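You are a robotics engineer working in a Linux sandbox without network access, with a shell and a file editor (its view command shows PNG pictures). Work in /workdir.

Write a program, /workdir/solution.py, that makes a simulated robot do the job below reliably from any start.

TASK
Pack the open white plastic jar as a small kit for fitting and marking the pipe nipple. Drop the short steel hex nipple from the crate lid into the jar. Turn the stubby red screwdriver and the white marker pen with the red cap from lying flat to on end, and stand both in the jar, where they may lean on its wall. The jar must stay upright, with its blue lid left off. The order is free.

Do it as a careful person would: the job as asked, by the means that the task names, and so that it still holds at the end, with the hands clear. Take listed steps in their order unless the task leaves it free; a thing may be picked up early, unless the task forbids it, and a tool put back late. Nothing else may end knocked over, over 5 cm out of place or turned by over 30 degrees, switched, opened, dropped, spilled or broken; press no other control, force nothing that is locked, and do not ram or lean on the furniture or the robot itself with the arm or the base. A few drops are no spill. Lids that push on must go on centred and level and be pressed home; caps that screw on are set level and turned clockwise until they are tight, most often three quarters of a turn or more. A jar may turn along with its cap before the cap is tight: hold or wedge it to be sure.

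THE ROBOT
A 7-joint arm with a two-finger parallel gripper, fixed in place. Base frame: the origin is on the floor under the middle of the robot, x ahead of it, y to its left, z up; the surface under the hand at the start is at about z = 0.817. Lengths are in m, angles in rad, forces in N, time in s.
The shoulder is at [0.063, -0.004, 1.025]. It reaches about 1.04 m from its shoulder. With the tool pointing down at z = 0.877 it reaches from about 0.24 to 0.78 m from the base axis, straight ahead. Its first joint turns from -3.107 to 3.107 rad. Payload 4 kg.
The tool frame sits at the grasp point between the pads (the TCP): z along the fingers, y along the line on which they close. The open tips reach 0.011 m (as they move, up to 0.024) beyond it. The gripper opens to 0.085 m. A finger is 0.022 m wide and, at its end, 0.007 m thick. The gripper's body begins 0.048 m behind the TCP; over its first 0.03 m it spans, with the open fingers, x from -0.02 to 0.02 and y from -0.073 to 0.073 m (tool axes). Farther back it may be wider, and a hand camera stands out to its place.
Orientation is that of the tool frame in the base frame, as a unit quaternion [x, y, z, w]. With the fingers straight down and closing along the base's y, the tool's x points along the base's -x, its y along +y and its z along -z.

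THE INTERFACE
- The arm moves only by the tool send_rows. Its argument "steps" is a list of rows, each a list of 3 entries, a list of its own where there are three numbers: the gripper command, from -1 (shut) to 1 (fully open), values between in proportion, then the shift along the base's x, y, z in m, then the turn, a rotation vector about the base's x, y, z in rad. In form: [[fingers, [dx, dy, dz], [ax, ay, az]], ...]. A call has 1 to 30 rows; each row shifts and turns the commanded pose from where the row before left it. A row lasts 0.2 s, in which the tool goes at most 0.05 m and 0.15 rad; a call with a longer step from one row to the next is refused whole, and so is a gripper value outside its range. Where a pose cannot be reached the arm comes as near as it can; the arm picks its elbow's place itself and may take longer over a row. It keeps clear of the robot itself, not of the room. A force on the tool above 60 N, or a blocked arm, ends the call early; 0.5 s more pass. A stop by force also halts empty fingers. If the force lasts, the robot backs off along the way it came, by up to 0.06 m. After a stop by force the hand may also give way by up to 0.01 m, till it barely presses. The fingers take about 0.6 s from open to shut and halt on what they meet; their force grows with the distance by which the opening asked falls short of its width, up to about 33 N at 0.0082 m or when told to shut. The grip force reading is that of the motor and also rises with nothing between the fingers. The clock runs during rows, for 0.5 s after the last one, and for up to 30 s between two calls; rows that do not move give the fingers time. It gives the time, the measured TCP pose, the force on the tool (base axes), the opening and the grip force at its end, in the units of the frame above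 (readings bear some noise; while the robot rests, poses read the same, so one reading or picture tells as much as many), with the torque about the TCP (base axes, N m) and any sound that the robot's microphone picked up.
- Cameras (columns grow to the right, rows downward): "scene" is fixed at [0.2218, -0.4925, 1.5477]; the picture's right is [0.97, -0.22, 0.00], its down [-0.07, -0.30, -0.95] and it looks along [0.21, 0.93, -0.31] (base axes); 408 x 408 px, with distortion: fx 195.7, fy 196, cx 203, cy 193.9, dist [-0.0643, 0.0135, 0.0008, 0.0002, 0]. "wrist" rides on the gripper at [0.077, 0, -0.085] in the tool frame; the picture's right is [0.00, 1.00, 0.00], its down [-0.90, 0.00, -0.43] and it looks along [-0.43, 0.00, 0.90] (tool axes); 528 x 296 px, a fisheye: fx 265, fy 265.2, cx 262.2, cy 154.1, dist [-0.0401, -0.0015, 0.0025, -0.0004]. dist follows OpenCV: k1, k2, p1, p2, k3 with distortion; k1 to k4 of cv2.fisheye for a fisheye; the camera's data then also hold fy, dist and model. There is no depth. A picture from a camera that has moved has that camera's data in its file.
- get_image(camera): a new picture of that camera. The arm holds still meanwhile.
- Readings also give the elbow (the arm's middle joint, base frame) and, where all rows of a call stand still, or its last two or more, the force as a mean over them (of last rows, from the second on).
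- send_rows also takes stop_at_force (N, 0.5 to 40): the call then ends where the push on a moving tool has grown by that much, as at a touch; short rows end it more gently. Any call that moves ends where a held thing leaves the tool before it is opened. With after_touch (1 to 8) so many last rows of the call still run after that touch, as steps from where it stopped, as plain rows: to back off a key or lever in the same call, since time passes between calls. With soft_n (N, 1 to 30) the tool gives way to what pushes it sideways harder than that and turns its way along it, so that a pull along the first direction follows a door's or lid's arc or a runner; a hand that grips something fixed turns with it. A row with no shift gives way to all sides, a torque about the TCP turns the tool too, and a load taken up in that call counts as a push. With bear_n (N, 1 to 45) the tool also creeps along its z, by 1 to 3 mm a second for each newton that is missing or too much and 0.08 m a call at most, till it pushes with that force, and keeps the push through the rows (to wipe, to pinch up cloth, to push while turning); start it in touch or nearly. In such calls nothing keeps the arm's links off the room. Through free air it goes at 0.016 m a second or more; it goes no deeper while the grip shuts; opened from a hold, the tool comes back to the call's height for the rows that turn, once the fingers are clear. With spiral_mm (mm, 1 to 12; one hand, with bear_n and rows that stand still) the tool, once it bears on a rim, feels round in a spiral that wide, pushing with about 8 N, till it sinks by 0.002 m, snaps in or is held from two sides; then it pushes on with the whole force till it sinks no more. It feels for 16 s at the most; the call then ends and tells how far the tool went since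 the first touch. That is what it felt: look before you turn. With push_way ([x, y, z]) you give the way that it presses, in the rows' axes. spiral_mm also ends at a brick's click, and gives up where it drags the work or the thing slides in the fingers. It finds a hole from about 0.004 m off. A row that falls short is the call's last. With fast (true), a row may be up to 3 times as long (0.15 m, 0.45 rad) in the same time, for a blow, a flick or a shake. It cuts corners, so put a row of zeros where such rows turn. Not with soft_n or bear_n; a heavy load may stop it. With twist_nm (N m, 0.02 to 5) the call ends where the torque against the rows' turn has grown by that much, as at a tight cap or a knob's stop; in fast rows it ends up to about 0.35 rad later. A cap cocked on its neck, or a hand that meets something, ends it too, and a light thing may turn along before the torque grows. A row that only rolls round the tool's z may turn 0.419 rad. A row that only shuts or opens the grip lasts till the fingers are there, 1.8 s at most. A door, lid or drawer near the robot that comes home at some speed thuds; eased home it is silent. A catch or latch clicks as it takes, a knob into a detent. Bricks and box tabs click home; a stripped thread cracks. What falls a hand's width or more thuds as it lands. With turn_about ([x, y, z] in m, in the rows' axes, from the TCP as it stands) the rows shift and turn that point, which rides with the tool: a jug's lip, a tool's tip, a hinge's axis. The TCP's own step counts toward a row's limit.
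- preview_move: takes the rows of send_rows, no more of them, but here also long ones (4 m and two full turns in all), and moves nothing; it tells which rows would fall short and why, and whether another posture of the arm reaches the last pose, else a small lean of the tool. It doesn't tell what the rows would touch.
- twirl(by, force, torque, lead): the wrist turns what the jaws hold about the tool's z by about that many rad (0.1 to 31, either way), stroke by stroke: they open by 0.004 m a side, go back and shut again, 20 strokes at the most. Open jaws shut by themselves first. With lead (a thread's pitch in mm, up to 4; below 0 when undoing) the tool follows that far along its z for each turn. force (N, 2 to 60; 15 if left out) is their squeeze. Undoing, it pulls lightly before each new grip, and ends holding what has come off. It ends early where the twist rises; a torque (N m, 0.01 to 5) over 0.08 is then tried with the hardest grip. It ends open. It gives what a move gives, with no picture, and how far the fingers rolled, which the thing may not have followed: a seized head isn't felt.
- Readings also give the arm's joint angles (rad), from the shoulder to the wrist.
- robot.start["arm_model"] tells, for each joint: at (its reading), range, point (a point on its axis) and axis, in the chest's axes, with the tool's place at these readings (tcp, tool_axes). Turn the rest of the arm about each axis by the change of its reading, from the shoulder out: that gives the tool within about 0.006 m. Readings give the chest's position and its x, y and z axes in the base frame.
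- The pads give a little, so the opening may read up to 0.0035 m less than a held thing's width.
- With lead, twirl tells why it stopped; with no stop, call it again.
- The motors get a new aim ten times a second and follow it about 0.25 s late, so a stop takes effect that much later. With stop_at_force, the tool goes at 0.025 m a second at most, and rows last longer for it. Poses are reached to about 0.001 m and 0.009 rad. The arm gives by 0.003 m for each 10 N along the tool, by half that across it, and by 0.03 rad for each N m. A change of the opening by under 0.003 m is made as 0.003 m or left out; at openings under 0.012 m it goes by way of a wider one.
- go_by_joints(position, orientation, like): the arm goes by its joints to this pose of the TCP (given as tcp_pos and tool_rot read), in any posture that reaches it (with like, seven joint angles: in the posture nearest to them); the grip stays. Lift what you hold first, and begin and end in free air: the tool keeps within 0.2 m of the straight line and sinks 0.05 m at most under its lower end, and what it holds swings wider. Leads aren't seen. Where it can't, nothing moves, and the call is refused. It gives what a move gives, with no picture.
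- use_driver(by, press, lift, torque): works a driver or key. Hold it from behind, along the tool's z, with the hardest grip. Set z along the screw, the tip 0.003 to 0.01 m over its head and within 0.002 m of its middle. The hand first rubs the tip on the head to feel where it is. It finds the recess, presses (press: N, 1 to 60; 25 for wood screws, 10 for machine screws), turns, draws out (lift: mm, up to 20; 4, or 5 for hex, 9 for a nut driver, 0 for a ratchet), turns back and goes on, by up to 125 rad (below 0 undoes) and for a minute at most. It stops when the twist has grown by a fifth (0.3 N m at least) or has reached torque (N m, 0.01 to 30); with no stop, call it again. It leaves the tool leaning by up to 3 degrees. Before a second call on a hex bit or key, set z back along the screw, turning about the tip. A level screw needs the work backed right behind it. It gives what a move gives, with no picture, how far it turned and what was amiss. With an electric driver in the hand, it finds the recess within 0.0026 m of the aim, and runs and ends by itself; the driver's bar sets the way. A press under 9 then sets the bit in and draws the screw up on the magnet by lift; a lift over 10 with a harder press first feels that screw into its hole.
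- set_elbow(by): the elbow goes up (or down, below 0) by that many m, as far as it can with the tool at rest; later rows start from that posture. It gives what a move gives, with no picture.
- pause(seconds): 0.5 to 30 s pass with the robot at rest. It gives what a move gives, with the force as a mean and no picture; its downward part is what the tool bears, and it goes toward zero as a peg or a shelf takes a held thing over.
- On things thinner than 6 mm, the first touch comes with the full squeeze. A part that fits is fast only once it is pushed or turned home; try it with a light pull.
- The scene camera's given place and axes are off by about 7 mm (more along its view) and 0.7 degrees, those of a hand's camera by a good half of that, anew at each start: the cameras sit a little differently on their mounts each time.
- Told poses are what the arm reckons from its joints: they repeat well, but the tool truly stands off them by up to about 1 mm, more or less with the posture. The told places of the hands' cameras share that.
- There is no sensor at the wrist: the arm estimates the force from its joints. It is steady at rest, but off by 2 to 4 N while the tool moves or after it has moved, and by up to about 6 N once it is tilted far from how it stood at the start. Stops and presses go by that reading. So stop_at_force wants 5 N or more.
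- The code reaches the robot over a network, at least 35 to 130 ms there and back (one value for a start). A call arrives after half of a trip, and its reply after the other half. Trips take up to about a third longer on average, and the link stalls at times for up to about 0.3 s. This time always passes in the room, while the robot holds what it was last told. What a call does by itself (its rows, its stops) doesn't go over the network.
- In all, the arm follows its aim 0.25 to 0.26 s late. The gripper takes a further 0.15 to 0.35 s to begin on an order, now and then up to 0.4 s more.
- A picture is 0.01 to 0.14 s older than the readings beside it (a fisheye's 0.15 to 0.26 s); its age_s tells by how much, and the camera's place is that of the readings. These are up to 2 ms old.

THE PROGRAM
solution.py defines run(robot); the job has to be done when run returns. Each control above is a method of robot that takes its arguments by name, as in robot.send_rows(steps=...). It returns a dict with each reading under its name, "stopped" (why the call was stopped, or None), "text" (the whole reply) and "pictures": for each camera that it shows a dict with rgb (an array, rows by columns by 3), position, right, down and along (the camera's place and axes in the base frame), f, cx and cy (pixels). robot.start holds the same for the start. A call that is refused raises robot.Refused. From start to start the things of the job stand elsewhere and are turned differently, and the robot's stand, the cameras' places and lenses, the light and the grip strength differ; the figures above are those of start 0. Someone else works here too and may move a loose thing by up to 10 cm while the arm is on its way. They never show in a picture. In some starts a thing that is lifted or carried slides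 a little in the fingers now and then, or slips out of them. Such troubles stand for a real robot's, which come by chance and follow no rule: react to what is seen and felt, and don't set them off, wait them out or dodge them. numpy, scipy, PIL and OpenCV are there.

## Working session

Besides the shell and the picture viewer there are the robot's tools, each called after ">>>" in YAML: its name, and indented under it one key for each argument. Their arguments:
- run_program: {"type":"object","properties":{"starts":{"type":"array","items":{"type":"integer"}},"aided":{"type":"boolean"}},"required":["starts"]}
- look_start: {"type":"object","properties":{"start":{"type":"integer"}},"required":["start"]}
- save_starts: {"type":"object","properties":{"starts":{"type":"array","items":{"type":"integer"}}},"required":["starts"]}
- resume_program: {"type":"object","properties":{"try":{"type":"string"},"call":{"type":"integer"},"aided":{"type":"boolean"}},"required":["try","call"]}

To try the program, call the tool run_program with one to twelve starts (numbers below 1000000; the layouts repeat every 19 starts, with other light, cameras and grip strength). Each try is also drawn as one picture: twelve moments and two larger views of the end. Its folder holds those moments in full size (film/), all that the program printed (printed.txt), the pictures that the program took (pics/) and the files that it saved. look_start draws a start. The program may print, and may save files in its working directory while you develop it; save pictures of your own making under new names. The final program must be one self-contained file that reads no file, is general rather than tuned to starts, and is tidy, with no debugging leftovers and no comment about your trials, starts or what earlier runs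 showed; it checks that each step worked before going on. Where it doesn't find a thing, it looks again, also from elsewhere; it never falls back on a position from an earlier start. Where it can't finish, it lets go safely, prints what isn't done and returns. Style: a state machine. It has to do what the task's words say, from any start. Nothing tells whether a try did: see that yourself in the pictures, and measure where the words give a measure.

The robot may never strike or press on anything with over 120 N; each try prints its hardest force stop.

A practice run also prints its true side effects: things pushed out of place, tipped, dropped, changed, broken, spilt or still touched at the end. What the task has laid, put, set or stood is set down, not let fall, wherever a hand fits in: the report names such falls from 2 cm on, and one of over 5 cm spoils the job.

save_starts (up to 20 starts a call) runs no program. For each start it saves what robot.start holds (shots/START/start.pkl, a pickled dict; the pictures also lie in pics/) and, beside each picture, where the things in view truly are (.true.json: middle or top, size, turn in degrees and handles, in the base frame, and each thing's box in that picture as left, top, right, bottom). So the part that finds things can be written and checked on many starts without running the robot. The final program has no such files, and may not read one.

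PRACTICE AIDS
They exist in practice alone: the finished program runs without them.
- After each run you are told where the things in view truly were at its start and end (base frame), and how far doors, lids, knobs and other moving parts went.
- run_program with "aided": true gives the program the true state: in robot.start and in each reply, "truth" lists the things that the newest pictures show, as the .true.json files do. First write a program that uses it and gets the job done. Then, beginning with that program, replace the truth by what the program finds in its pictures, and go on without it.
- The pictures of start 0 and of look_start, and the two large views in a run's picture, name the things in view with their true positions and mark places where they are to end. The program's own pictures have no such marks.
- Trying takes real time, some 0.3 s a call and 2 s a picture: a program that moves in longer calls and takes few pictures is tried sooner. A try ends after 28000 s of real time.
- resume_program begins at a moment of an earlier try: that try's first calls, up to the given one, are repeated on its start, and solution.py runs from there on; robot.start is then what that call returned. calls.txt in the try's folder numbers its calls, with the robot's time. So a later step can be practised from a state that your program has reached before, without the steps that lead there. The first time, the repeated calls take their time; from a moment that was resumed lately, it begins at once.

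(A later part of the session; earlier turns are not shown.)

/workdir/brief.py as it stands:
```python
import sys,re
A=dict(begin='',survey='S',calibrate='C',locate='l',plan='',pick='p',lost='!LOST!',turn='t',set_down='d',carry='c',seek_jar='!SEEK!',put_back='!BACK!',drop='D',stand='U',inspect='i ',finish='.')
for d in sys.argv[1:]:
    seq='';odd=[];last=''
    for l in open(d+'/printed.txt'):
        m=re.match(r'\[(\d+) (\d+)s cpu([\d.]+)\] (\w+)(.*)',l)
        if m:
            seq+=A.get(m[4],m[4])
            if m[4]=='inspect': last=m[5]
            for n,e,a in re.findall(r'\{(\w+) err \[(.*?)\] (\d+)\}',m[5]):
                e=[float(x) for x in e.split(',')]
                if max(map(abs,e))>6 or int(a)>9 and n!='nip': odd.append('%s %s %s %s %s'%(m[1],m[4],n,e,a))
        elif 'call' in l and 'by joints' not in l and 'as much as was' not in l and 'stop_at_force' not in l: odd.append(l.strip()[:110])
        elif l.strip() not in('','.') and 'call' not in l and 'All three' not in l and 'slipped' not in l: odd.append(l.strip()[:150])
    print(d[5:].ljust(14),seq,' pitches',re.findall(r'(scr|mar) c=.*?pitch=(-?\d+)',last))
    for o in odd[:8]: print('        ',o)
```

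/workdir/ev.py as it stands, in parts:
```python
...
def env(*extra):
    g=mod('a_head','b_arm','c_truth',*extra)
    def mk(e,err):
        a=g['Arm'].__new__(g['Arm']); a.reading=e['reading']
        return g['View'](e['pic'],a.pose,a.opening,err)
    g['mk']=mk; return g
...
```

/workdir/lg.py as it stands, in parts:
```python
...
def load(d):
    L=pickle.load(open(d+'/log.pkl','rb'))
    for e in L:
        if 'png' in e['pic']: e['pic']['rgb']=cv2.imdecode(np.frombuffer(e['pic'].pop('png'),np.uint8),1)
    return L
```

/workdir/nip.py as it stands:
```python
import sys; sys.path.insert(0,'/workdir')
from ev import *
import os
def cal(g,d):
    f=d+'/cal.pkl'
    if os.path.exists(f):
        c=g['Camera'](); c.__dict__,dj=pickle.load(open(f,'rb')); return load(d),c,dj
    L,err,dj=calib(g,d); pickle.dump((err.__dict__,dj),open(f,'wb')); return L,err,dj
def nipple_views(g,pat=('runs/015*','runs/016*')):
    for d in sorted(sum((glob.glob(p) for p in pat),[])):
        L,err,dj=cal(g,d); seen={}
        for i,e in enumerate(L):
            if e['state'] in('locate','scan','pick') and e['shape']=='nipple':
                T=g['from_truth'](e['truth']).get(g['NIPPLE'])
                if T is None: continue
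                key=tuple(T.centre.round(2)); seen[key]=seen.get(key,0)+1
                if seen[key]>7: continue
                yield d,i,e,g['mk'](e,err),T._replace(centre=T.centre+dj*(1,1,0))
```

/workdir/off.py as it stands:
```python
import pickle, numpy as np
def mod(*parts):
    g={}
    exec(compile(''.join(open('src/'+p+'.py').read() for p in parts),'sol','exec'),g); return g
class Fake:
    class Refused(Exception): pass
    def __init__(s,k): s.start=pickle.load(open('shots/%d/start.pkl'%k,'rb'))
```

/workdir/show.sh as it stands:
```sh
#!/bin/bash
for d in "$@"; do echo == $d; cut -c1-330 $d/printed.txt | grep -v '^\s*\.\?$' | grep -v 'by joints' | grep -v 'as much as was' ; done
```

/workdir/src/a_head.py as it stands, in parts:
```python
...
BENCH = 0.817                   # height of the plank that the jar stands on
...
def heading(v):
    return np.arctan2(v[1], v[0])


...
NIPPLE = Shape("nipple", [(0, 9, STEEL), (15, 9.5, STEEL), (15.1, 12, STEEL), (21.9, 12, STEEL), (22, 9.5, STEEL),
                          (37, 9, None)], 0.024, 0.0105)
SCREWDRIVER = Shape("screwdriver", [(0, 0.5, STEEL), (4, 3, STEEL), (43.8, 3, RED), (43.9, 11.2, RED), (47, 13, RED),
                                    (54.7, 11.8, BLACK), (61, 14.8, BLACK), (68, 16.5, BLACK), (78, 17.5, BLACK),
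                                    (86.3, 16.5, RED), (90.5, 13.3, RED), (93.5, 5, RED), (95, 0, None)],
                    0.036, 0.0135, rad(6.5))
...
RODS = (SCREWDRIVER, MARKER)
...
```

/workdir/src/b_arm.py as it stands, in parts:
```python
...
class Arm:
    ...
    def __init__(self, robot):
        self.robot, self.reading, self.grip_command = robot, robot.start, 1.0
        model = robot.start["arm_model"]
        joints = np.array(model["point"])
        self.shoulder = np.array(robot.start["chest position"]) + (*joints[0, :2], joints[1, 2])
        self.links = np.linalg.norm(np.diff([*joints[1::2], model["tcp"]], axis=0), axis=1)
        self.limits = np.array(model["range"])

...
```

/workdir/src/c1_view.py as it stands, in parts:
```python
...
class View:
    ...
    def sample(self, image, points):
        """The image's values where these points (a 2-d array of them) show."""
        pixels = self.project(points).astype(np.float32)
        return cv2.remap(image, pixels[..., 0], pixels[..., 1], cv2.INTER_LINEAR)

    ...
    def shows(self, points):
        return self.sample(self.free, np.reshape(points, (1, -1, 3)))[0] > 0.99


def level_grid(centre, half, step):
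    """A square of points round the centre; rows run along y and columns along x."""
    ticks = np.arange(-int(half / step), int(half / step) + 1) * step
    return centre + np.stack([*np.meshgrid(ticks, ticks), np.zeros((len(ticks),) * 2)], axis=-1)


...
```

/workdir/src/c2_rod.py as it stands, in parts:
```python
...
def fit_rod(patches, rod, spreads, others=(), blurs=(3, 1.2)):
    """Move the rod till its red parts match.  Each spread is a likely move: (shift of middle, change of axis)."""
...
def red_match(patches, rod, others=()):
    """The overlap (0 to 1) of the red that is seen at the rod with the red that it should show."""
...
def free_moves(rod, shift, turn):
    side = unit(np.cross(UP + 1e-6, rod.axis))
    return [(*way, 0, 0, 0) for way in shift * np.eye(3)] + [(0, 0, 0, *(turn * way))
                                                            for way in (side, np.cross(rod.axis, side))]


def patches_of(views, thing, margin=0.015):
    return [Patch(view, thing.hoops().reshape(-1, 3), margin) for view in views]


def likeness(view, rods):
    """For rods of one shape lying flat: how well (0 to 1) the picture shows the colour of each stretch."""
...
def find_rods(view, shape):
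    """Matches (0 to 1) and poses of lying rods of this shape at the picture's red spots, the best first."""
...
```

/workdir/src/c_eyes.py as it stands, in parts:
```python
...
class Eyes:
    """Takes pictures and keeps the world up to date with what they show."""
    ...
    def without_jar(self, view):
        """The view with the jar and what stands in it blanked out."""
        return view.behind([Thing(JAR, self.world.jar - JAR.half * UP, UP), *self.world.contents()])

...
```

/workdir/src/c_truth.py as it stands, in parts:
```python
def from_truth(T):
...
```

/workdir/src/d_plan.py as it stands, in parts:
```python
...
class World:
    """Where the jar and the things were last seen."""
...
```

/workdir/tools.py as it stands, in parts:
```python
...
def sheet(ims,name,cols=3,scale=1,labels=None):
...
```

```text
truly, at the start (base frame, m): steel hex nipple middle [0.632, 0.281, 0.81], turned 88.0 degrees; white parts jar middle [0.272, 0.215, 0.861], turned -131.0 degrees; stubby screwdriver middle [0.399, 0.241, 0.833], turned -174.0 degrees; marker pen middle [0.361, 0.47, 0.826], turned -90.0 degrees; adjustable spanner middle [0.54, 0.01, 0.808], turned -65.0 degrees; steel parts dish middle [0.68, -0.12, 0.821], turned -90.0 degrees; pressure switch middle [0.72, 0.0, 0.83], turned -90.0 degrees; rag middle [0.568, -0.293, 0.813], its own corners [[0.585, -0.284, 0.801], [0.654, -0.354, 0.801], [0.523, -0.404, 0.822], [0.485, -0.256, 0.801]], 49% lying open
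truly, at the end (base frame, m): steel hex nipple middle [0.257, 0.198, 0.831], turned -121.0 degrees; white parts jar middle [0.269, 0.213, 0.861], turned -129.0 degrees; stubby screwdriver middle [0.276, 0.206, 0.869], turned 137.0 degrees; marker pen middle [0.26, 0.224, 0.882], turned -160.0 degrees; marker cap middle [0.259, 0.223, 0.934], turned -160.0 degrees; 53 mm O-ring middle [0.516, 0.283, 0.804], turned -90.0 degrees; flat flange gasket middle [0.517, 0.285, 0.801], turned -90.0 degrees; 45 mm O-ring middle [0.524, 0.296, 0.808], turned -90.0 degrees; 9 x 16 x 3.5 mm stem seal middle [0.522, 0.291, 0.803], turned -90.0 degrees; o-ring bag middle [0.545, 0.285, 0.804]; 14 mm O-ring middle [0.564, 0.27, 0.802], turned -90.0 degrees; small o-ring bag middle [0.57, 0.285, 0.802]; adjustable spanner middle [0.54, 0.01, 0.808], turned -65.0 degrees; 28 x 50 x 5 mm rod seal middle [0.528, 0.397, 0.804], turned -90.0 degrees; grey rubber washer middle [0.534, 0.395, 0.801], turned -90.0 degrees; 28 x 50 x 7 mm rod seal middle [0.546, 0.393, 0.81], turned -90.0 degrees
.5] 2} {mar err [-0.1, 1.4, 2.0] 2}
[156 258s cpu0.0] finish 
All three things are in the jar.



                                                                                                                                                                                                                                                                                                                                                                                                                                                                                                                                                                                                                                                                                                                                                                                                                                                                                                                                                                                                                                                                                                                                                                                                                                                          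                                                                                                                                                                                                                                                                                                                                                                                                                                                                                                                                                                                                                                                                                                                                                                                                                                                                                                                                                                                                                                                                                                                                                                                                                                      .

start 50: the program ran to its end; ended at 244 s after 154 calls; force stops 0; side effects: none; picture: runs/023_start50/film.png
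truly, at the start (base frame, m): steel hex nipple middle [0.632, 0.231, 0.81], turned 88.0 degrees; white parts jar middle [0.32, 0.232, 0.861], turned 124.0 degrees; stubby screwdriver middle [0.416, 0.027, 0.833], turned -32.0 degrees; marker pen middle [0.361, 0.42, 0.826], turned -90.0 degrees; marker cap middle [0.309, 0.419, 0.825], turned -90.0 degrees
truly, at the end (base frame, m): steel hex nipple middle [0.328, 0.257, 0.831], turned -118.0 degrees; white parts jar middle [0.323, 0.235, 0.861], turned 124.0 degrees; stubby screwdriver middle [0.328, 0.228, 0.869], turned 120.0 degrees; marker pen middle [0.307, 0.239, 0.882], turned -171.0 degrees; marker cap middle [0.306, 0.238, 0.934], turned -171.0 degrees; 53 mm O-ring middle [0.516, 0.233, 0.804], turned -90.0 degrees; 45 mm O-ring middle [0.524, 0.246, 0.808], turned -90.0 degrees; flat flange gasket middle [0.517, 0.235, 0.801], turned -90.0 degrees; 9 x 16 x 3.5 mm stem seal middle [0.522, 0.241, 0.803], turned -90.0 degrees; o-ring bag middle [0.545, 0.235, 0.804]; 14 mm O-ring middle [0.564, 0.235, 0.802], turned -90.0 degrees; small o-ring bag middle [0.57, 0.235, 0.802]; 28 x 50 x 5 mm rod seal middle [0.528, 0.347, 0.804], turned -90.0 degrees; 14 mm O-ring middle [0.577, 0.227, 0.803], turned -90.0 degrees; 28 x 50 x 7 mm rod seal middle [0.546, 0.343, 0.81], turned -90.0 degrees; 46 mm O-ring middle [0.549, 0.349, 0.815], turned -91.0 degrees
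.4] 1} {mar err [-1.6, 1.4, 2.0] 2}
[154 244s cpu0.0] finish 
All three things are in the jar.



                                                                                                                                                                                                                                                                                                                                                                                                                                                                                                                                                                                                                                                                                                                                                                                                                                                                                                                                                                                                                                                                                                                                                                                                                                                                                                                                                                                                                                                                                                                                                                                                                                                                                                                                                                                                                                                                                                                                                                                                                                                                                                                                                                                                                                                                                                                                                                                              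                                                                                                  .

start 51: the program ran to its end; ended at 262 s after 159 calls; force stops 0; side effects: none; picture: runs/023_start51/film.png
truly, at the start (base frame, m): steel hex nipple middle [0.632, 0.182, 0.81], turned 88.0 degrees; white parts jar middle [0.293, 0.247, 0.861], turned -1.0 degrees; stubby screwdriver middle [0.405, 0.205, 0.833], turned -160.0 degrees; marker pen middle [0.361, 0.37, 0.826], turned -90.0 degrees; 45 mm O-ring middle [0.524, 0.196, 0.808], turned -90.0 degrees; 53 mm O-ring middle [0.516, 0.183, 0.804], turned -90.0 degrees; flat flange gasket middle [0.516, 0.185, 0.801], turned -90.0 degrees; o-ring bag middle [0.545, 0.185, 0.804]; small o-ring bag middle [0.57, 0.185, 0.802]; 46 mm O-ring middle [0.549, 0.299, 0.815], turned -91.0 degrees; 28 x 50 x 7 mm rod seal middle [0.546, 0.294, 0.81], turned -90.0 degrees; 28 x 50 x 5 mm rod seal middle [0.528, 0.297, 0.804], turned -90.0 degrees; rod seal bag middle [0.546, 0.287, 0.805]; grey rubber washer middle [0.534, 0.295, 0.801], turned -90.0 degrees; push-in elbow middle [0.639, 0.233, 0.812], turned 177.0 degrees; marker cap middle [0.309, 0.369, 0.825], turned -90.0 degrees
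truly, at the end (base frame, m): steel hex nipple middle [0.286, 0.219, 0.831], turned -104.0 degrees; white parts jar middle [0.293, 0.244, 0.861], turned -2.0 degrees; stubby screwdriver middle [0.299, 0.238, 0.869], turned 134.0 degrees; marker pen middle [0.283, 0.253, 0.882], turned -156.0 degrees; marker cap middle [0.282, 0.253, 0.934], turned -156.0 degrees; 53 mm O-ring middle [0.516, 0.183, 0.804], turned -90.0 degrees; 45 mm O-ring middle [0.524, 0.196, 0.808], turned -90.0 degrees; flat flange gasket middle [0.517, 0.185, 0.801], turned -90.0 degrees; 9 x 16 x 3.5 mm stem seal middle [0.522, 0.191, 0.803], turned -90.0 degrees; 28 x 50 x 5 mm rod seal middle [0.528, 0.297, 0.804], turned -90.0 degrees; o-ring bag middle [0.545, 0.185, 0.804]; 46 mm O-ring middle [0.549, 0.299, 0.815], turned -91.0 degrees; 28 x 50 x 7 mm rod seal middle [0.546, 0.294, 0.81], turned -90.0 degrees; grey rubber washer middle [0.534, 0.295, 0.801], turned -90.0 degrees; rod seal bag middle [0.546, 0.287, 0.804]; 43 x 59 x 6.5 mm piston seal middle [0.515, 0.376, 0.812], turned -90.0 degrees
0.4] 3} {mar err [0.0, 0.3, 2.2] 2}
[159 262s cpu0.0] finish 
All three things are in the jar.



                                                                                                                                                                                                                                                                                                                                                                                                                                                                                                                                                                                                                                                                                                                                                                                                                                                                                                                                                                                                                                                                                                                                                                                                                                                 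                                                                                                                                                                                                                                                                                                                                                                                                                                                                                                                                                                                                                                                                                                                                                                                                                                                                                                                                                                                                                                                                                                                                                                                                                                               .

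start 52: the program ran to its end; ended at 974 s after 549 calls; force stops 0; side effects: marker on the floor; marker/cap on the floor; picture: runs/023_start52/film.png
truly, at the start (base frame, m): steel hex nipple middle [0.682, 0.281, 0.81], turned 88.0 degrees; white parts jar middle [0.274, 0.346, 0.861], turned -151.0 degrees; stubby screwdriver middle [0.472, 0.323, 0.833], turned -70.0 degrees; marker pen middle [0.411, 0.47, 0.826], turned -90.0 degrees; marker cap middle [0.359, 0.469, 0.825], turned -90.0 degrees; 53 mm O-ring middle [0.566, 0.283, 0.804], turned -90.0 degrees; 45 mm O-ring middle [0.574, 0.296, 0.808], turned -90.0 degrees; flat flange gasket middle [0.567, 0.285, 0.801], turned -90.0 degrees; 28 x 50 x 5 mm rod seal middle [0.578, 0.397, 0.804], turned -90.0 degrees; o-ring bag middle [0.595, 0.285, 0.804]; 46 mm O-ring middle [0.599, 0.399, 0.815], turned -91.0 degrees; grey rubber washer middle [0.584, 0.395, 0.801], turned -90.0 degrees; 28 x 50 x 7 mm rod seal middle [0.596, 0.393, 0.81], turned -90.0 degrees; rod seal bag middle [0.596, 0.387, 0.805]; 43 x 59 x 6.5 mm piston seal middle [0.565, 0.476, 0.812], turned -90.0 degrees; 64 mm O-ring middle [0.571, 0.477, 0.817], turned -90.0 degrees
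truly, at the end (base frame, m): steel hex nipple middle [0.263, 0.36, 0.831], turned 108.0 degrees; white parts jar middle [0.274, 0.347, 0.861], turned -151.0 degrees; stubby screwdriver middle [0.27, 0.354, 0.869], turned -61.0 degrees; marker pen middle [-0.195, 1.041, 0.009], turned 44.0 degrees; 53 mm O-ring middle [0.566, 0.283, 0.804], turned -90.0 degrees; flat flange gasket middle [0.567, 0.285, 0.801], turned -90.0 degrees; 45 mm O-ring middle [0.574, 0.296, 0.808], turned -90.0 degrees; 9 x 16 x 3.5 mm stem seal middle [0.572, 0.291, 0.803], turned -90.0 degrees; 28 x 50 x 5 mm rod seal middle [0.578, 0.397, 0.804], turned -90.0 degrees; grey rubber washer middle [0.584, 0.395, 0.801], turned -90.0 degrees; o-ring bag middle [0.595, 0.285, 0.804]; 28 x 50 x 7 mm rod seal middle [0.596, 0.393, 0.81], turned -90.0 degrees; 46 mm O-ring middle [0.599, 0.399, 0.815], turned -91.0 degrees; 43 x 59 x 6.5 mm piston seal middle [0.566, 0.476, 0.812], turned -90.0 degrees; 64 mm O-ring middle [0.571, 0.478, 0.817], turned -90.0 degrees; rod seal bag middle [0.596, 0.387, 0.804]
truly, parts that move: bronze bush slides from 0 (shut) to 12 (open) mm: 0 at the start, 0 to 0 on the way, 0 at the end; press button slides from 0 (shut) to 6 (open) mm: -0 at the start, -0 to -0 on the way, -0 at the end; press ram slides from 0 (shut) to 60 (open) mm: -0 at the start, -0 to -0 on the way, -0 at the end; pressure knob turns from 0 (shut) to 270 (open) degrees: 0 at the start, 0 to 0 on the way, 0 at the end; air valve turns from 0 (shut) to 90 (open) degrees: -0 at the start, -0 to -0 on the way, -0 at the end; carton lid turns from 0 (shut) to 150 (open) degrees: -0 at the start, -0 to -0 on the way, -0 at the end
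 [0.8, 1.2, 0.5] 3} {scr err [-0.3, 4.0, 0.8] 3}
[477 974s cpu0.0] finish 
Not packed: marker.



                                                                                                                                                                                                                                                                                                                                                                                                                                                                                                                                                                                                                                                                                                                                                                                                                                                                                                                                                                                                                                                                                                                                                                                                                                                                                                                                                                                                                                                                                                                                                                                                                                                                                                                                                                                                                                                                                                                                                                                                                                                                                                                                                                                                                                                                                                                                                                                              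                                                                                                  .
```

```bash
cd /workdir; python3 brief.py runs/023* | grep -v SHORT | cut -c1-170; ./show.sh runs/023_start42 | grep -v SHORT | sed -n 9,40p | cut -c1-230;  ./show.sh runs/023_start52 | grep -v SHORT | sed -n 15,40p | cut -c1-230
```

```text
023_start26    SClpcDi lplptdlpcUi lpcUi .  pitches [('scr', '76'), ('mar', '89')]
023_start40    SClpcDi lpcUi lpcUi .  pitches [('scr', '76'), ('mar', '89')]
023_start41    SClpcDi lptdlpcUi lpcUi .  pitches [('scr', '78'), ('mar', '88')]
023_start42    SClpcDi lpc!LOST!i li li li lpcUi .  pitches [('mar', '89')]
         call 73 send_rows | stopped in row 9: the held thing left the tool; the commanded pose is  |  [0.4479, -0.0438
023_start43    SClpcDi lptdlpcUi lpcUi .  pitches [('scr', '77'), ('mar', '89')]
023_start46    SSSClpcDi lplptdlpcUi lpcUi .  pitches [('scr', '76'), ('mar', '89')]
023_start47    SSClpcDi lpcUi lptdlpcUi .  pitches [('scr', '76'), ('mar', '89')]
023_start48    SSSClpcDi lptdlpcUi lptdlpcUi .  pitches [('scr', '76'), ('mar', '89')]
         130 inspect nip [-10.4, 11.9, 0.5] 5
         191 inspect nip [-10.5, 12.0, 0.5] 5
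023_start49    SClpcDi lptdlpcUi lpcUi .  pitches [('scr', '76'), ('mar', '89')]
023_start50    SClpcDi lptdlpcUi lpcUi .  pitches [('scr', '76'), ('mar', '89')]
023_start51    SClpcDi lptdlpcUi lpcUi .  pitches [('scr', '76'), ('mar', '88')]
023_start52    SClpcDi lpcUi lptdlpc!LOST!i lpc!LOST!i lpc!LOST!i li li li .  pitches [('scr', '76')]
         call 138 send_rows | stopped in row 3: the held thing left the tool; the commanded pose is  |  [0.3519, 0.4883
         call 168 send_rows | stopped in row 5: the held thing left the tool; the commanded pose is  |  [0.3439, 0.48, 
         call 198 send_rows | stopped in row 9: the held thing left the tool; the commanded pose is  |  [0.2979, 0.4529
[46 83s cpu0.1] drop nip c=[0.3614, 0.2297, 0.8776] hd=-25 pitch=-0 off [-0.0052  0.0029] tilt 0 yaw 335 entry 0 0
[54 94s cpu1.0] inspect jar [0.369 0.234] nip c=[0.369, 0.255, 0.8315] hd=7 pitch=0 {nip err [1.0, 0.0, 0.5] 3}
[63 107s cpu0.8] locate scr c=[0.3629, -0.1823, 0.8305] hd=52 pitch=6 jar [0.369 0.234] {scr err [0.9, -0.3, -0.3] 1}
[63 107s cpu0.1] plan [0.028, 0.0, -52.0, 0.056] lay None
[72 122s cpu0.3] pick w 0.0356 load scr c=[0.0152, 0.0, 0.0359] hd=180 pitch=-58 at scr c=[0.3627, -0.1824, 0.8305] hd=52 pitch=6 {scr err [0.7, -0.4, -0.3] 1}
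    call 73 send_rows | stopped in row 9: the held thing left the tool; the commanded pose is  |  [0.4479, -0.0438, 0.9761] 0.0 [1.3, -0.4, 0.2] 
[73 124s cpu0.2] carry w 0.0000 load scr c=[0.0152, 0.0, 0.0359] hd=180 pitch=-58
The screwdriver slipped out of the fingers.
[74 125s cpu0.0] lost 
[82 138s cpu2.3] inspect jar [0.3689 0.2341] nip c=[0.3689, 0.2551, 0.8315] hd=7 pitch=0 {nip err [0.9, 0.1, 0.5] 3}
[156 308s cpu5.1] locate 
[165 322s cpu1.9] inspect jar [0.3689 0.234 ] nip c=[0.3689, 0.255, 0.8315] hd=7 pitch=0 {nip err [0.9, 0.0, 0.5] 3}
[249 523s cpu6.1] locate 
[259 538s cpu1.7] inspect jar [0.3687 0.2341] nip c=[0.3697, 0.2551, 0.8315] hd=7 pitch=0 {nip err [1.7, 0.1, 0.5] 3}
[333 741s cpu5.4] locate 
[343 757s cpu2.2] inspect jar [0.3692 0.234 ] nip c=[0.3692, 0.255, 0.8315] hd=7 pitch=0 {nip err [1.2, 0.0, 0.5] 3}
[352 768s cpu1.2] locate mar c=[0.4059, 0.3691, 0.826] hd=-180 pitch=0 jar [0.3692 0.234 ] {mar err [0.4, -0.8, 0.1] 1}
[352 768s cpu0.1] plan [0.04, 0.0, -40.0, 0.038] lay None
[361 781s cpu0.2] pick w 0.0205 load mar c=[0.0307, 0.0, 0.0494] hd=-180 pitch=-40 at mar c=[0.4063, 0.3692, 0.826] hd=-180 pitch=0 {mar err [0.8, -0.7, 0.1] 1}
[365 789s cpu1.1] carry w 0.0201 load mar c=[0.0283, -0.0005, 0.051] hd=-180 pitch=-40
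[371 800s cpu0.1] stand mar c=[0.3712, 0.2313, 0.8879] hd=37 pitch=90 off [ 0.0021 -0.0032] tilt 50 yaw 110 entry 50 -0
[379 813s cpu2.0] inspect jar [0.3689 0.2341] nip c=[0.3689, 0.2551, 0.8315] hd=7 pitch=0 | mar c=[0.3711, 0.2294, 0.8899] hd=-77 pitch=89 {nip err [0.9, 0.1, 0.5] 3} {mar err [0.2, 0.4, 2.4] 2}
[380 816s cpu0.0] finish 
Not packed: screwdriver.
[87 151s cpu0.1] stand scr c=[0.2723, 0.3518, 0.8702] hd=121 pitch=85 off [-0.0018  0.0043] tilt 25 yaw 120 entry 13 7
[97 168s cpu2.6] inspect jar [0.2741 0.3492] nip c=[0.2641, 0.3612, 0.8315] hd=15 pitch=0 | scr c=[0.2687, 0.3595, 0.8689] hd=122 pitch=76 {nip err [1.1, 1.2, 0.5] 3} {scr err [-0.4, 3.9, 0.7] 3}
[106 180s cpu0.8] locate mar c=[0.4048, 0.4713, 0.826] hd=-180 pitch=0 jar [0.2741 0.3492] {mar err [-0.7, 1.4, 0.1] 1}
[106 180s cpu0.1] plan [0.0, 0.0, 0.0, 0.037] lay mar c=[0.4048, 0.4713, 0.826] hd=164 pitch=0
[115 192s cpu0.3] pick w 0.0173 load mar c=[0.0005, 0.0, 0.0165] hd=180 pitch=0 at mar c=[0.4045, 0.4709, 0.826] hd=-180 pitch=0 {mar err [-1.0, 1.0, 0.1] 1}
[116 194s cpu0.0] turn 
[120 200s cpu0.0] set_down 
[129 212s cpu0.6] locate mar c=[0.4048, 0.4731, 0.826] hd=164 pitch=0 jar [0.2741 0.3492] {mar err [0.2, 1.6, 0.1] 2}
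[129 212s cpu0.1] plan [0.04, 0.0, -40.0, 0.038] lay None
    call 138 send_rows | stopped in row 3: the held thing left the tool; the commanded pose is  |  [0.3519, 0.4883, 0.8697] 0.0 [2.4, -1.0, -1.5] 
[138 224s cpu0.3] pick w 0.0000 load mar c=[0.0307, -0.0, 0.0501] hd=180 pitch=-40 at mar c=[0.4052, 0.4729, 0.826] hd=164 pitch=0 {mar err [0.5, 1.5, 0.1] 1}
[138 224s cpu0.0] carry w 0.0000 load mar c=[0.0307, -0.0, 0.0501] hd=180 pitch=-40
The marker slipped out of the fingers.
[139 225s cpu0.0] lost 
[149 240s cpu3.6] inspect jar [0.2741 0.349 ] nip c=[0.2641, 0.36, 0.8315] hd=15 pitch=0 | scr c=[0.2687, 0.3594, 0.869] hd=122 pitch=76 {nip err [1.1, -0.0, 0.5] 3} {scr err [-0.4, 3.8, 0.8] 3}
[158 253s cpu0.7] locate mar c=[0.4055, 0.4731, 0.826] hd=165 pitch=0 jar [0.2741 0.349 ] {mar err [-0.1, 1.7, 0.1] 1}
[158 253s cpu0.1] plan [0.04, 0.0, -40.0, 0.038] lay None
[167 266s cpu0.3] pick w 0.0180 load mar c=[0.0302, -0.0, 0.0499] hd=-180 pitch=-40 at mar c=[0.4061, 0.4728, 0.826] hd=165 pitch=0 {mar err [0.5, 1.4, 0.1] 1}
    call 168 send_rows | stopped in row 5: the held thing left the tool; the commanded pose is  |  [0.3439, 0.48, 0.9777] 0.0 [-2.1, -0.5, 0.2] 
[168 268s cpu0.2] carry w 0.0000 load mar c=[0.0302, -0.0, 0.0499] hd=-180 pitch=-40
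The marker slipped out of the fingers.
[169 269s cpu0.0] lost 
[179 283s cpu3.2] inspect jar [0.274  0.3491] nip c=[0.264, 0.3611, 0.8315] hd=15 pitch=0 | scr c=[0.2687, 0.3596, 0.8688] hd=122 pitch=76 {nip err [1.0, 1.1, 0.5] 3} {scr err [-0.4, 4.0, 0.6] 3}
[188 296s cpu0.9] locate mar c=[0.373, 0.4966, 0.826] hd=167 pitch=0 jar [0.274  0.3491] {mar err [-0.6, 2.4, -0.1] 1}
[188 296s cpu0.1] plan [0.04, 0.0, -40.0, 0.038] lay None
[197 309s cpu0.3] pick w 0.0167 load mar c=[0.0304, 0.0, 0.0496] hd=-180 pitch=-40 at mar c=[0.3736, 0.496, 0.826] hd=167 pitch=0 {mar err [-0.0, 1.9, -0.1] 1}
```

```bash
cd /workdir && ./show.sh runs/023_start52 | grep -v SHORT | sed -n 41,46p | cut -c1-230; cat > tmp/v8.py <<'E'
from nip import *
import sys
g=env('c1_view','c2_rod','c3_nipple','c_eyes','d_plan'); globals().update({k:v for k,v in g.items() if k[0]!='_'})
d='runs/023_start42'
L,cam,dj=cal(g,d)
ims=[]
for i,e in enumerate(L):
    if not 82<e['call']<157: continue
    v=mk(e,cam); T=from_truth(e['truth']).get(SCREWDRIVER)
    if T is None or not v.shows(T.centre)[0] or np.linalg.norm((v.origin-T.centre)[:2])>.25: continue
    f=find_rods(v,SCREWDRIVER)
    print(i,np.round(v.origin,2),np.round(T.centre,3),np.round(T.axis,2),[(round(float(s),2),np.round(t.centre,3).tolist(),round(np.degrees(heading(t.axis)))) for s,t in f[:2]])
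    ims.append(cv2.resize(v.sample(v.rgb,level_grid(T.centre,.1,.0006)).astype(np.uint8),None,fx=1,fy=1))
sheet(ims[:8],'tmp/s.png',cols=4)
E
python3 tmp/v8.py
```

```text
    call 198 send_rows | stopped in row 9: the held thing left the tool; the commanded pose is  |  [0.2979, 0.4529, 1.0391] 0.0 [-0.8, 0.3, 1.3] 
[198 311s cpu0.2] carry w 0.0000 load mar c=[0.0304, 0.0, 0.0496] hd=-180 pitch=-40
The marker slipped out of the fingers.
[199 312s cpu0.0] lost 
[207 324s cpu4.5] inspect jar [0.2742 0.3492] nip c=[0.2652, 0.3612, 0.8315] hd=15 pitch=0 | scr c=[0.269, 0.3596, 0.8692] hd=123 pitch=76 {nip err [2.2, 1.2, 0.5] 3} {scr err [-0.1, 4.0, 1.0] 3}
[278 496s cpu2.9] locate 
28 [ 0.45 -0.04  1.12] [ 0.621 -0.11   0.821] [ 0.34  0.93 -0.15] [(0.47, [0.617, -0.107, 0.83], 65)]
35 [0.46 0.05 1.11] [ 0.621 -0.11   0.821] [ 0.34  0.93 -0.15] [(0.34, [0.616, -0.104, 0.83], 70), (0.34, [0.631, -0.065, 0.83], -118)]
37 [ 0.43 -0.16  1.11] [ 0.621 -0.11   0.821] [ 0.34  0.93 -0.15] [(0.37, [0.617, -0.111, 0.83], 67)]
43 [ 0.69 -0.14  1.11] [ 0.621 -0.11   0.821] [ 0.34  0.93 -0.15] [(0.46, [0.624, -0.11, 0.83], 71)]
44 [ 0.65 -0.07  1.09] [ 0.621 -0.11   0.821] [ 0.34  0.93 -0.15] [(0.3, [0.624, -0.105, 0.83], -106), (0.24, [0.638, -0.068, 0.83], -110)]
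45 [ 0.58 -0.1   1.09] [ 0.621 -0.11   0.821] [ 0.34  0.93 -0.15] [(0.5, [0.62, -0.109, 0.83], 70)]
46 [ 0.64 -0.15  1.09] [ 0.621 -0.11   0.821] [ 0.34  0.93 -0.15] [(0.44, [0.622, -0.111, 0.83], 70)]
```

View /workdir/tmp/s.png

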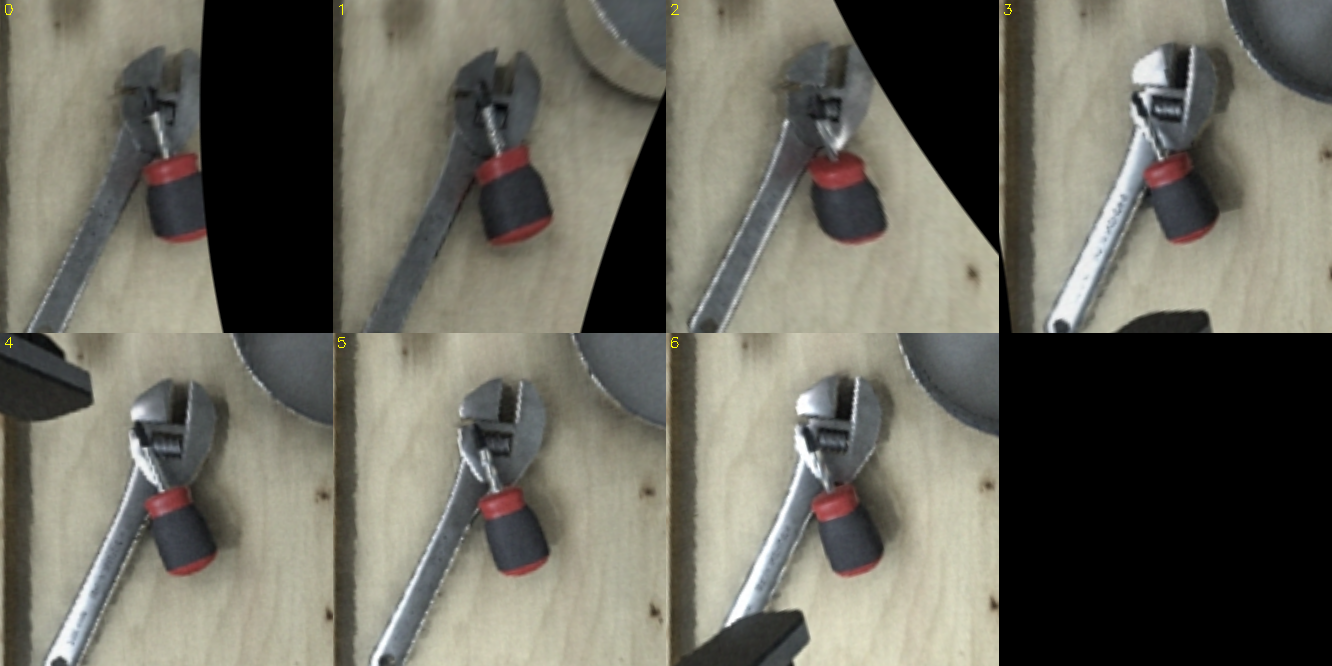

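```bash
cd /workdir && cat > tmp/v9.py <<'E'
import sys; sys.path.insert(0,'/workdir')
from off import *
import glob,pickle,re
g=mod('a_head','b_arm','c_truth'); globals().update({k:v for k,v in g.items() if k[0]!='_'})
SH={s.name:s for s in (NIPPLE,*RODS)}
for d in sorted(glob.glob('runs/01[789]*')+glob.glob('runs/02[13]*')):
    L=pickle.load(open(d+'/log.pkl','rb')); txt=open(d+'/printed.txt').read()
    picks=[(int(m[1]),np.array(eval(m[2])),float(m[3]),float(m[4])) for m in re.finditer(r'\[(\d+) \S+ \S+ pick w \S+ load \w+ c=(\[.*?\]) hd=(\S+) pitch=(\S+)',txt)]
    out=[];prev=None
    for e in L:
        if not e['held']: continue
        sh=SH[e['shape']]; T=from_truth(e['truth']).get(sh)
        if T is None: continue
        r=e['reading']; R=Rotation.from_quat(r['tool_rot']).as_matrix(); c=(T.centre-r['tcp_pos'])@R; ax=T.axis@R
        p=[q for q in picks if q[0]<=e['call']][-1]
        pit=np.degrees(np.arcsin(ax[2])) if sh is not NIPPLE else p[3]
        cur=np.append(1e3*(c-p[1]),pit-p[3])
        if prev is None or prev[0]!=p[0]: 
            if np.abs(cur[:3]).max()>4.5 or abs(cur[3])>4: out.append('%s@%d first %s'%(sh.name[:3],e['call'],cur.round(0).astype(int).tolist()))
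        elif np.abs(cur-prev[1])[:3].max()>2 or abs(cur-prev[1])[3]>3: out.append('%s@%d more %s'%(sh.name[:3],e['call'],(cur-prev[1]).round(0).astype(int).tolist()))
        prev=(p[0],cur)
    n=txt.count('slipped')-txt.count('INJECT')
    if out or n: print(d[5:],'slips',n,*out)
E
python3 tmp/v9.py
```

```text
017_start10 slips 0 scr@100 more [1, 0, 0, 3] mar@165 more [0, -2, -8, -86]
018_start17 slips 1
018_start22 slips 1
018_start24 slips 1 scr@109 more [1, 1, 0, 4]
019_start28 slips 0 scr@317 more [-2, -1, 1, -6]
019_start29 slips 0 scr@162 more [-1, 0, -1, 4]
019_start30 slips 0 scr@165 more [-1, 1, 1, -5]
021_start31 slips 0 scr@99 more [0, 0, 0, 3] scr@103 more [0, 0, 1, -3]
021_start32 slips 0 scr@161 more [-1, 0, 1, -3]
021_start34 slips 0 nip@41 first [5, 0, 0, 0]
021_start35 slips 0 scr@80 first [-2, 0, 0, -5]
021_start36 slips 2 scr@164 more [-2, 0, 0, -4]
021_start45 slips 1
021_start63 slips 0 scr@94 more [1, 0, 0, 4]
023_start40 slips 0 scr@78 more [1, 0, 0, 4]
023_start42 slips 1
023_start43 slips 0 scr@113 more [-2, 1, 0, -2] scr@117 more [1, 0, 0, 3]
023_start46 slips 0 scr@117 more [0, 0, 0, 3]
023_start47 slips 0 scr@86 more [1, 0, -1, 3]
023_start48 slips 0 scr@118 more [-1, 0, 0, -4]
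023_start50 slips 0 scr@101 more [1, 0, 0, 4] scr@105 more [-1, 0, 1, -4]
023_start51 slips 0 scr@108 more [1, 0, 0, 3]
023_start52 slips 3
```

```bash
cd /workdir && cat > tmp/w1.py <<'E'
from nip import *
import sys
g=env('c1_view','c2_rod','c3_nipple','c_eyes','d_plan'); globals().update({k:v for k,v in g.items() if k[0]!='_'})
rows=[]
for d in sys.argv[2:]:
    L,cam,dj=cal(g,d); w=World(); ey=Eyes(None,None,w); ey.camera=cam; seen=set()
    for i in range(len(L)-2):
        E=L[i:i+3]
        if any(e['state']!='locate' or abs(e['pic']['position'][2]-BENCH-.28)>.006 for e in E): continue
        if np.linalg.norm(E[0]['pic']['position']-E[2]['pic']['position'])>.1: continue
        T={}
        for e in L[:i+3]: T.update(from_truth(e['truth']))
        w.jar=T['jar']+dj; w.things={s:T[s]._replace(centre=T[s].centre+dj) for s in RODS if s in T}
        V=[ey.without_jar(mk(e,cam)) for e in E]
        for sh in RODS:
            F=sorted((f for v in V for f in find_rods(v,sh)),key=lambda f:-f[0]); done=[]
            for s,r in F:
                if s<.2 or any(np.linalg.norm(r.centre-q)<.015 for q in done) or np.linalg.norm((r.centre-V[0].origin)[:2])>.3: continue
                done.append(r.centre); key=(sh.name,*(r.centre[:2]/.03).round())
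                if key in seen: continue
                seen.add(key)
                P=patches_of(V,r,.025); r2=fit_rod(P,r,free_moves(r,.01,.15))[0]
                t=w.things.get(sh); true=t is not None and np.linalg.norm(t.centre-r2.centre)<.012 and t.axis@r2.axis>.9
                rows.append((d[5:],i,sh.name[:3],true,s,red_match(P,r2),np.mean([likeness(v,[r2])[0] for v in V]),r2.centre[2],np.degrees(np.arcsin(r2.axis[2])),np.linalg.norm((r.centre-V[0].origin)[:2]),(1e3*(r2.centre-t.centre)).round() if t else None,np.degrees(np.arccos(t.axis@r2.axis)) if t else 0))
pickle.dump(rows,open(sys.argv[1],'wb'))
E
(python3 tmp/w1.py tmp/wa.pkl runs/019* runs/023_start42 runs/023_start52 runs/021_start36 & python3 tmp/w1.py tmp/wb.pkl runs/018* runs/023_start4[0-1] runs/021_start3[1-3]; wait) 2>&1 | tail -5
cat > tmp/w2.py <<'E'
import pickle
R=pickle.load(open('tmp/wa.pkl','rb'))+pickle.load(open('tmp/wb.pkl','rb'))
f=lambda r:print('%s %d %s %s s%.2f red%.2f like%.2f z%.3f pitch%.0f dist%.2f %s %.0f'%r)
T=[r for r in R if r[3]]; F=[r for r in R if not r[3]]
print(len(T),len(F))
for r in sorted(T,key=lambda r:r[5]*r[6])[:10]: f(r)
print()
for r in sorted(F,key=lambda r:-r[5]*r[6])[:14]: f(r)
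E
python3 tmp/w2.py
```

```text
65 139
019_start44 56 scr True s0.72 red0.42 like0.65 z0.823 pitch6 dist0.07 [ 3.  8. -7.] 1
019_start28 21 scr True s0.43 red0.88 like0.36 z0.831 pitch6 dist0.22 [ 1.  1. -0.] 1
023_start42 44 scr True s0.50 red0.84 like0.73 z0.821 pitch-6 dist0.05 [-1.  1.  0.] 2
019_start27 20 mar True s0.83 red0.83 like0.75 z0.825 pitch0 dist0.24 [-3.  1. -1.] 0
019_start27 18 mar True s0.83 red0.83 like0.85 z0.824 pitch-1 dist0.16 [-2.  1. -2.] 1
019_start28 110 scr True s0.68 red0.82 like0.87 z0.816 pitch9 dist0.04 [-0. -1.  4.] 2
018_start24 23 scr True s0.74 red0.85 like0.85 z0.831 pitch7 dist0.04 [0. 0. 0.] 1
018_start21 21 scr True s0.82 red0.85 like0.89 z0.831 pitch6 dist0.04 [0. 1. 0.] 1
023_start41 20 scr True s0.80 red0.85 like0.91 z0.830 pitch6 dist0.05 [ 0.  0. -1.] 1
023_start41 20 mar True s0.79 red0.81 like0.96 z0.822 pitch-0 dist0.29 [ 0.  4. -4.] 1

019_start44 38 mar False s0.48 red0.70 like0.89 z0.801 pitch-2 dist0.11 [ -6.  14. -25.] 2
019_start44 89 mar False s0.58 red0.69 like0.82 z0.811 pitch4 dist0.07 [ -2.   3. -15.] 5
018_start16 53 mar False s0.84 red0.67 like0.83 z0.826 pitch1 dist0.04 [14. 21. -0.] 5
019_start44 80 mar False s0.65 red0.69 like0.81 z0.812 pitch-1 dist0.07 [ -3.   3. -14.] 2
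019_start26 63 scr False s0.51 red0.70 like0.70 z0.830 pitch9 dist0.08 [-41.   2.  -1.] 165
018_start20 22 scr False s0.49 red0.69 like0.69 z0.830 pitch9 dist0.03 [-23.  34.  -0.] 164
019_start28 110 scr False s0.46 red0.69 like0.68 z0.815 pitch9 dist0.04 [-40.  10.   3.] 163
021_start36 45 scr False s0.52 red0.68 like0.69 z0.830 pitch8 dist0.02 [14. 39.  2.] 162
019_start27 33 scr False s0.50 red0.68 like0.68 z0.830 pitch9 dist0.03 [-24.  33.  -1.] 165
023_start52 21 scr False s0.49 red0.69 like0.67 z0.830 pitch9 dist0.01 [-13.  39.  -1.] 164
019_start27 39 scr False s0.50 red0.67 like0.67 z0.830 pitch8 dist0.01 [ 5. 41. -1.] 165
018_start22 20 scr False s0.48 red0.68 like0.67 z0.830 pitch9 dist0.08 [-32. -26.  -1.] 165
019_start29 30 scr False s0.49 red0.67 like0.67 z0.831 pitch7 dist0.01 [-4. 41. -0.] 166
021_start31 20 scr False s0.49 red0.67 like0.67 z0.830 pitch7 dist0.05 [-35.  23.  -1.] 166
```

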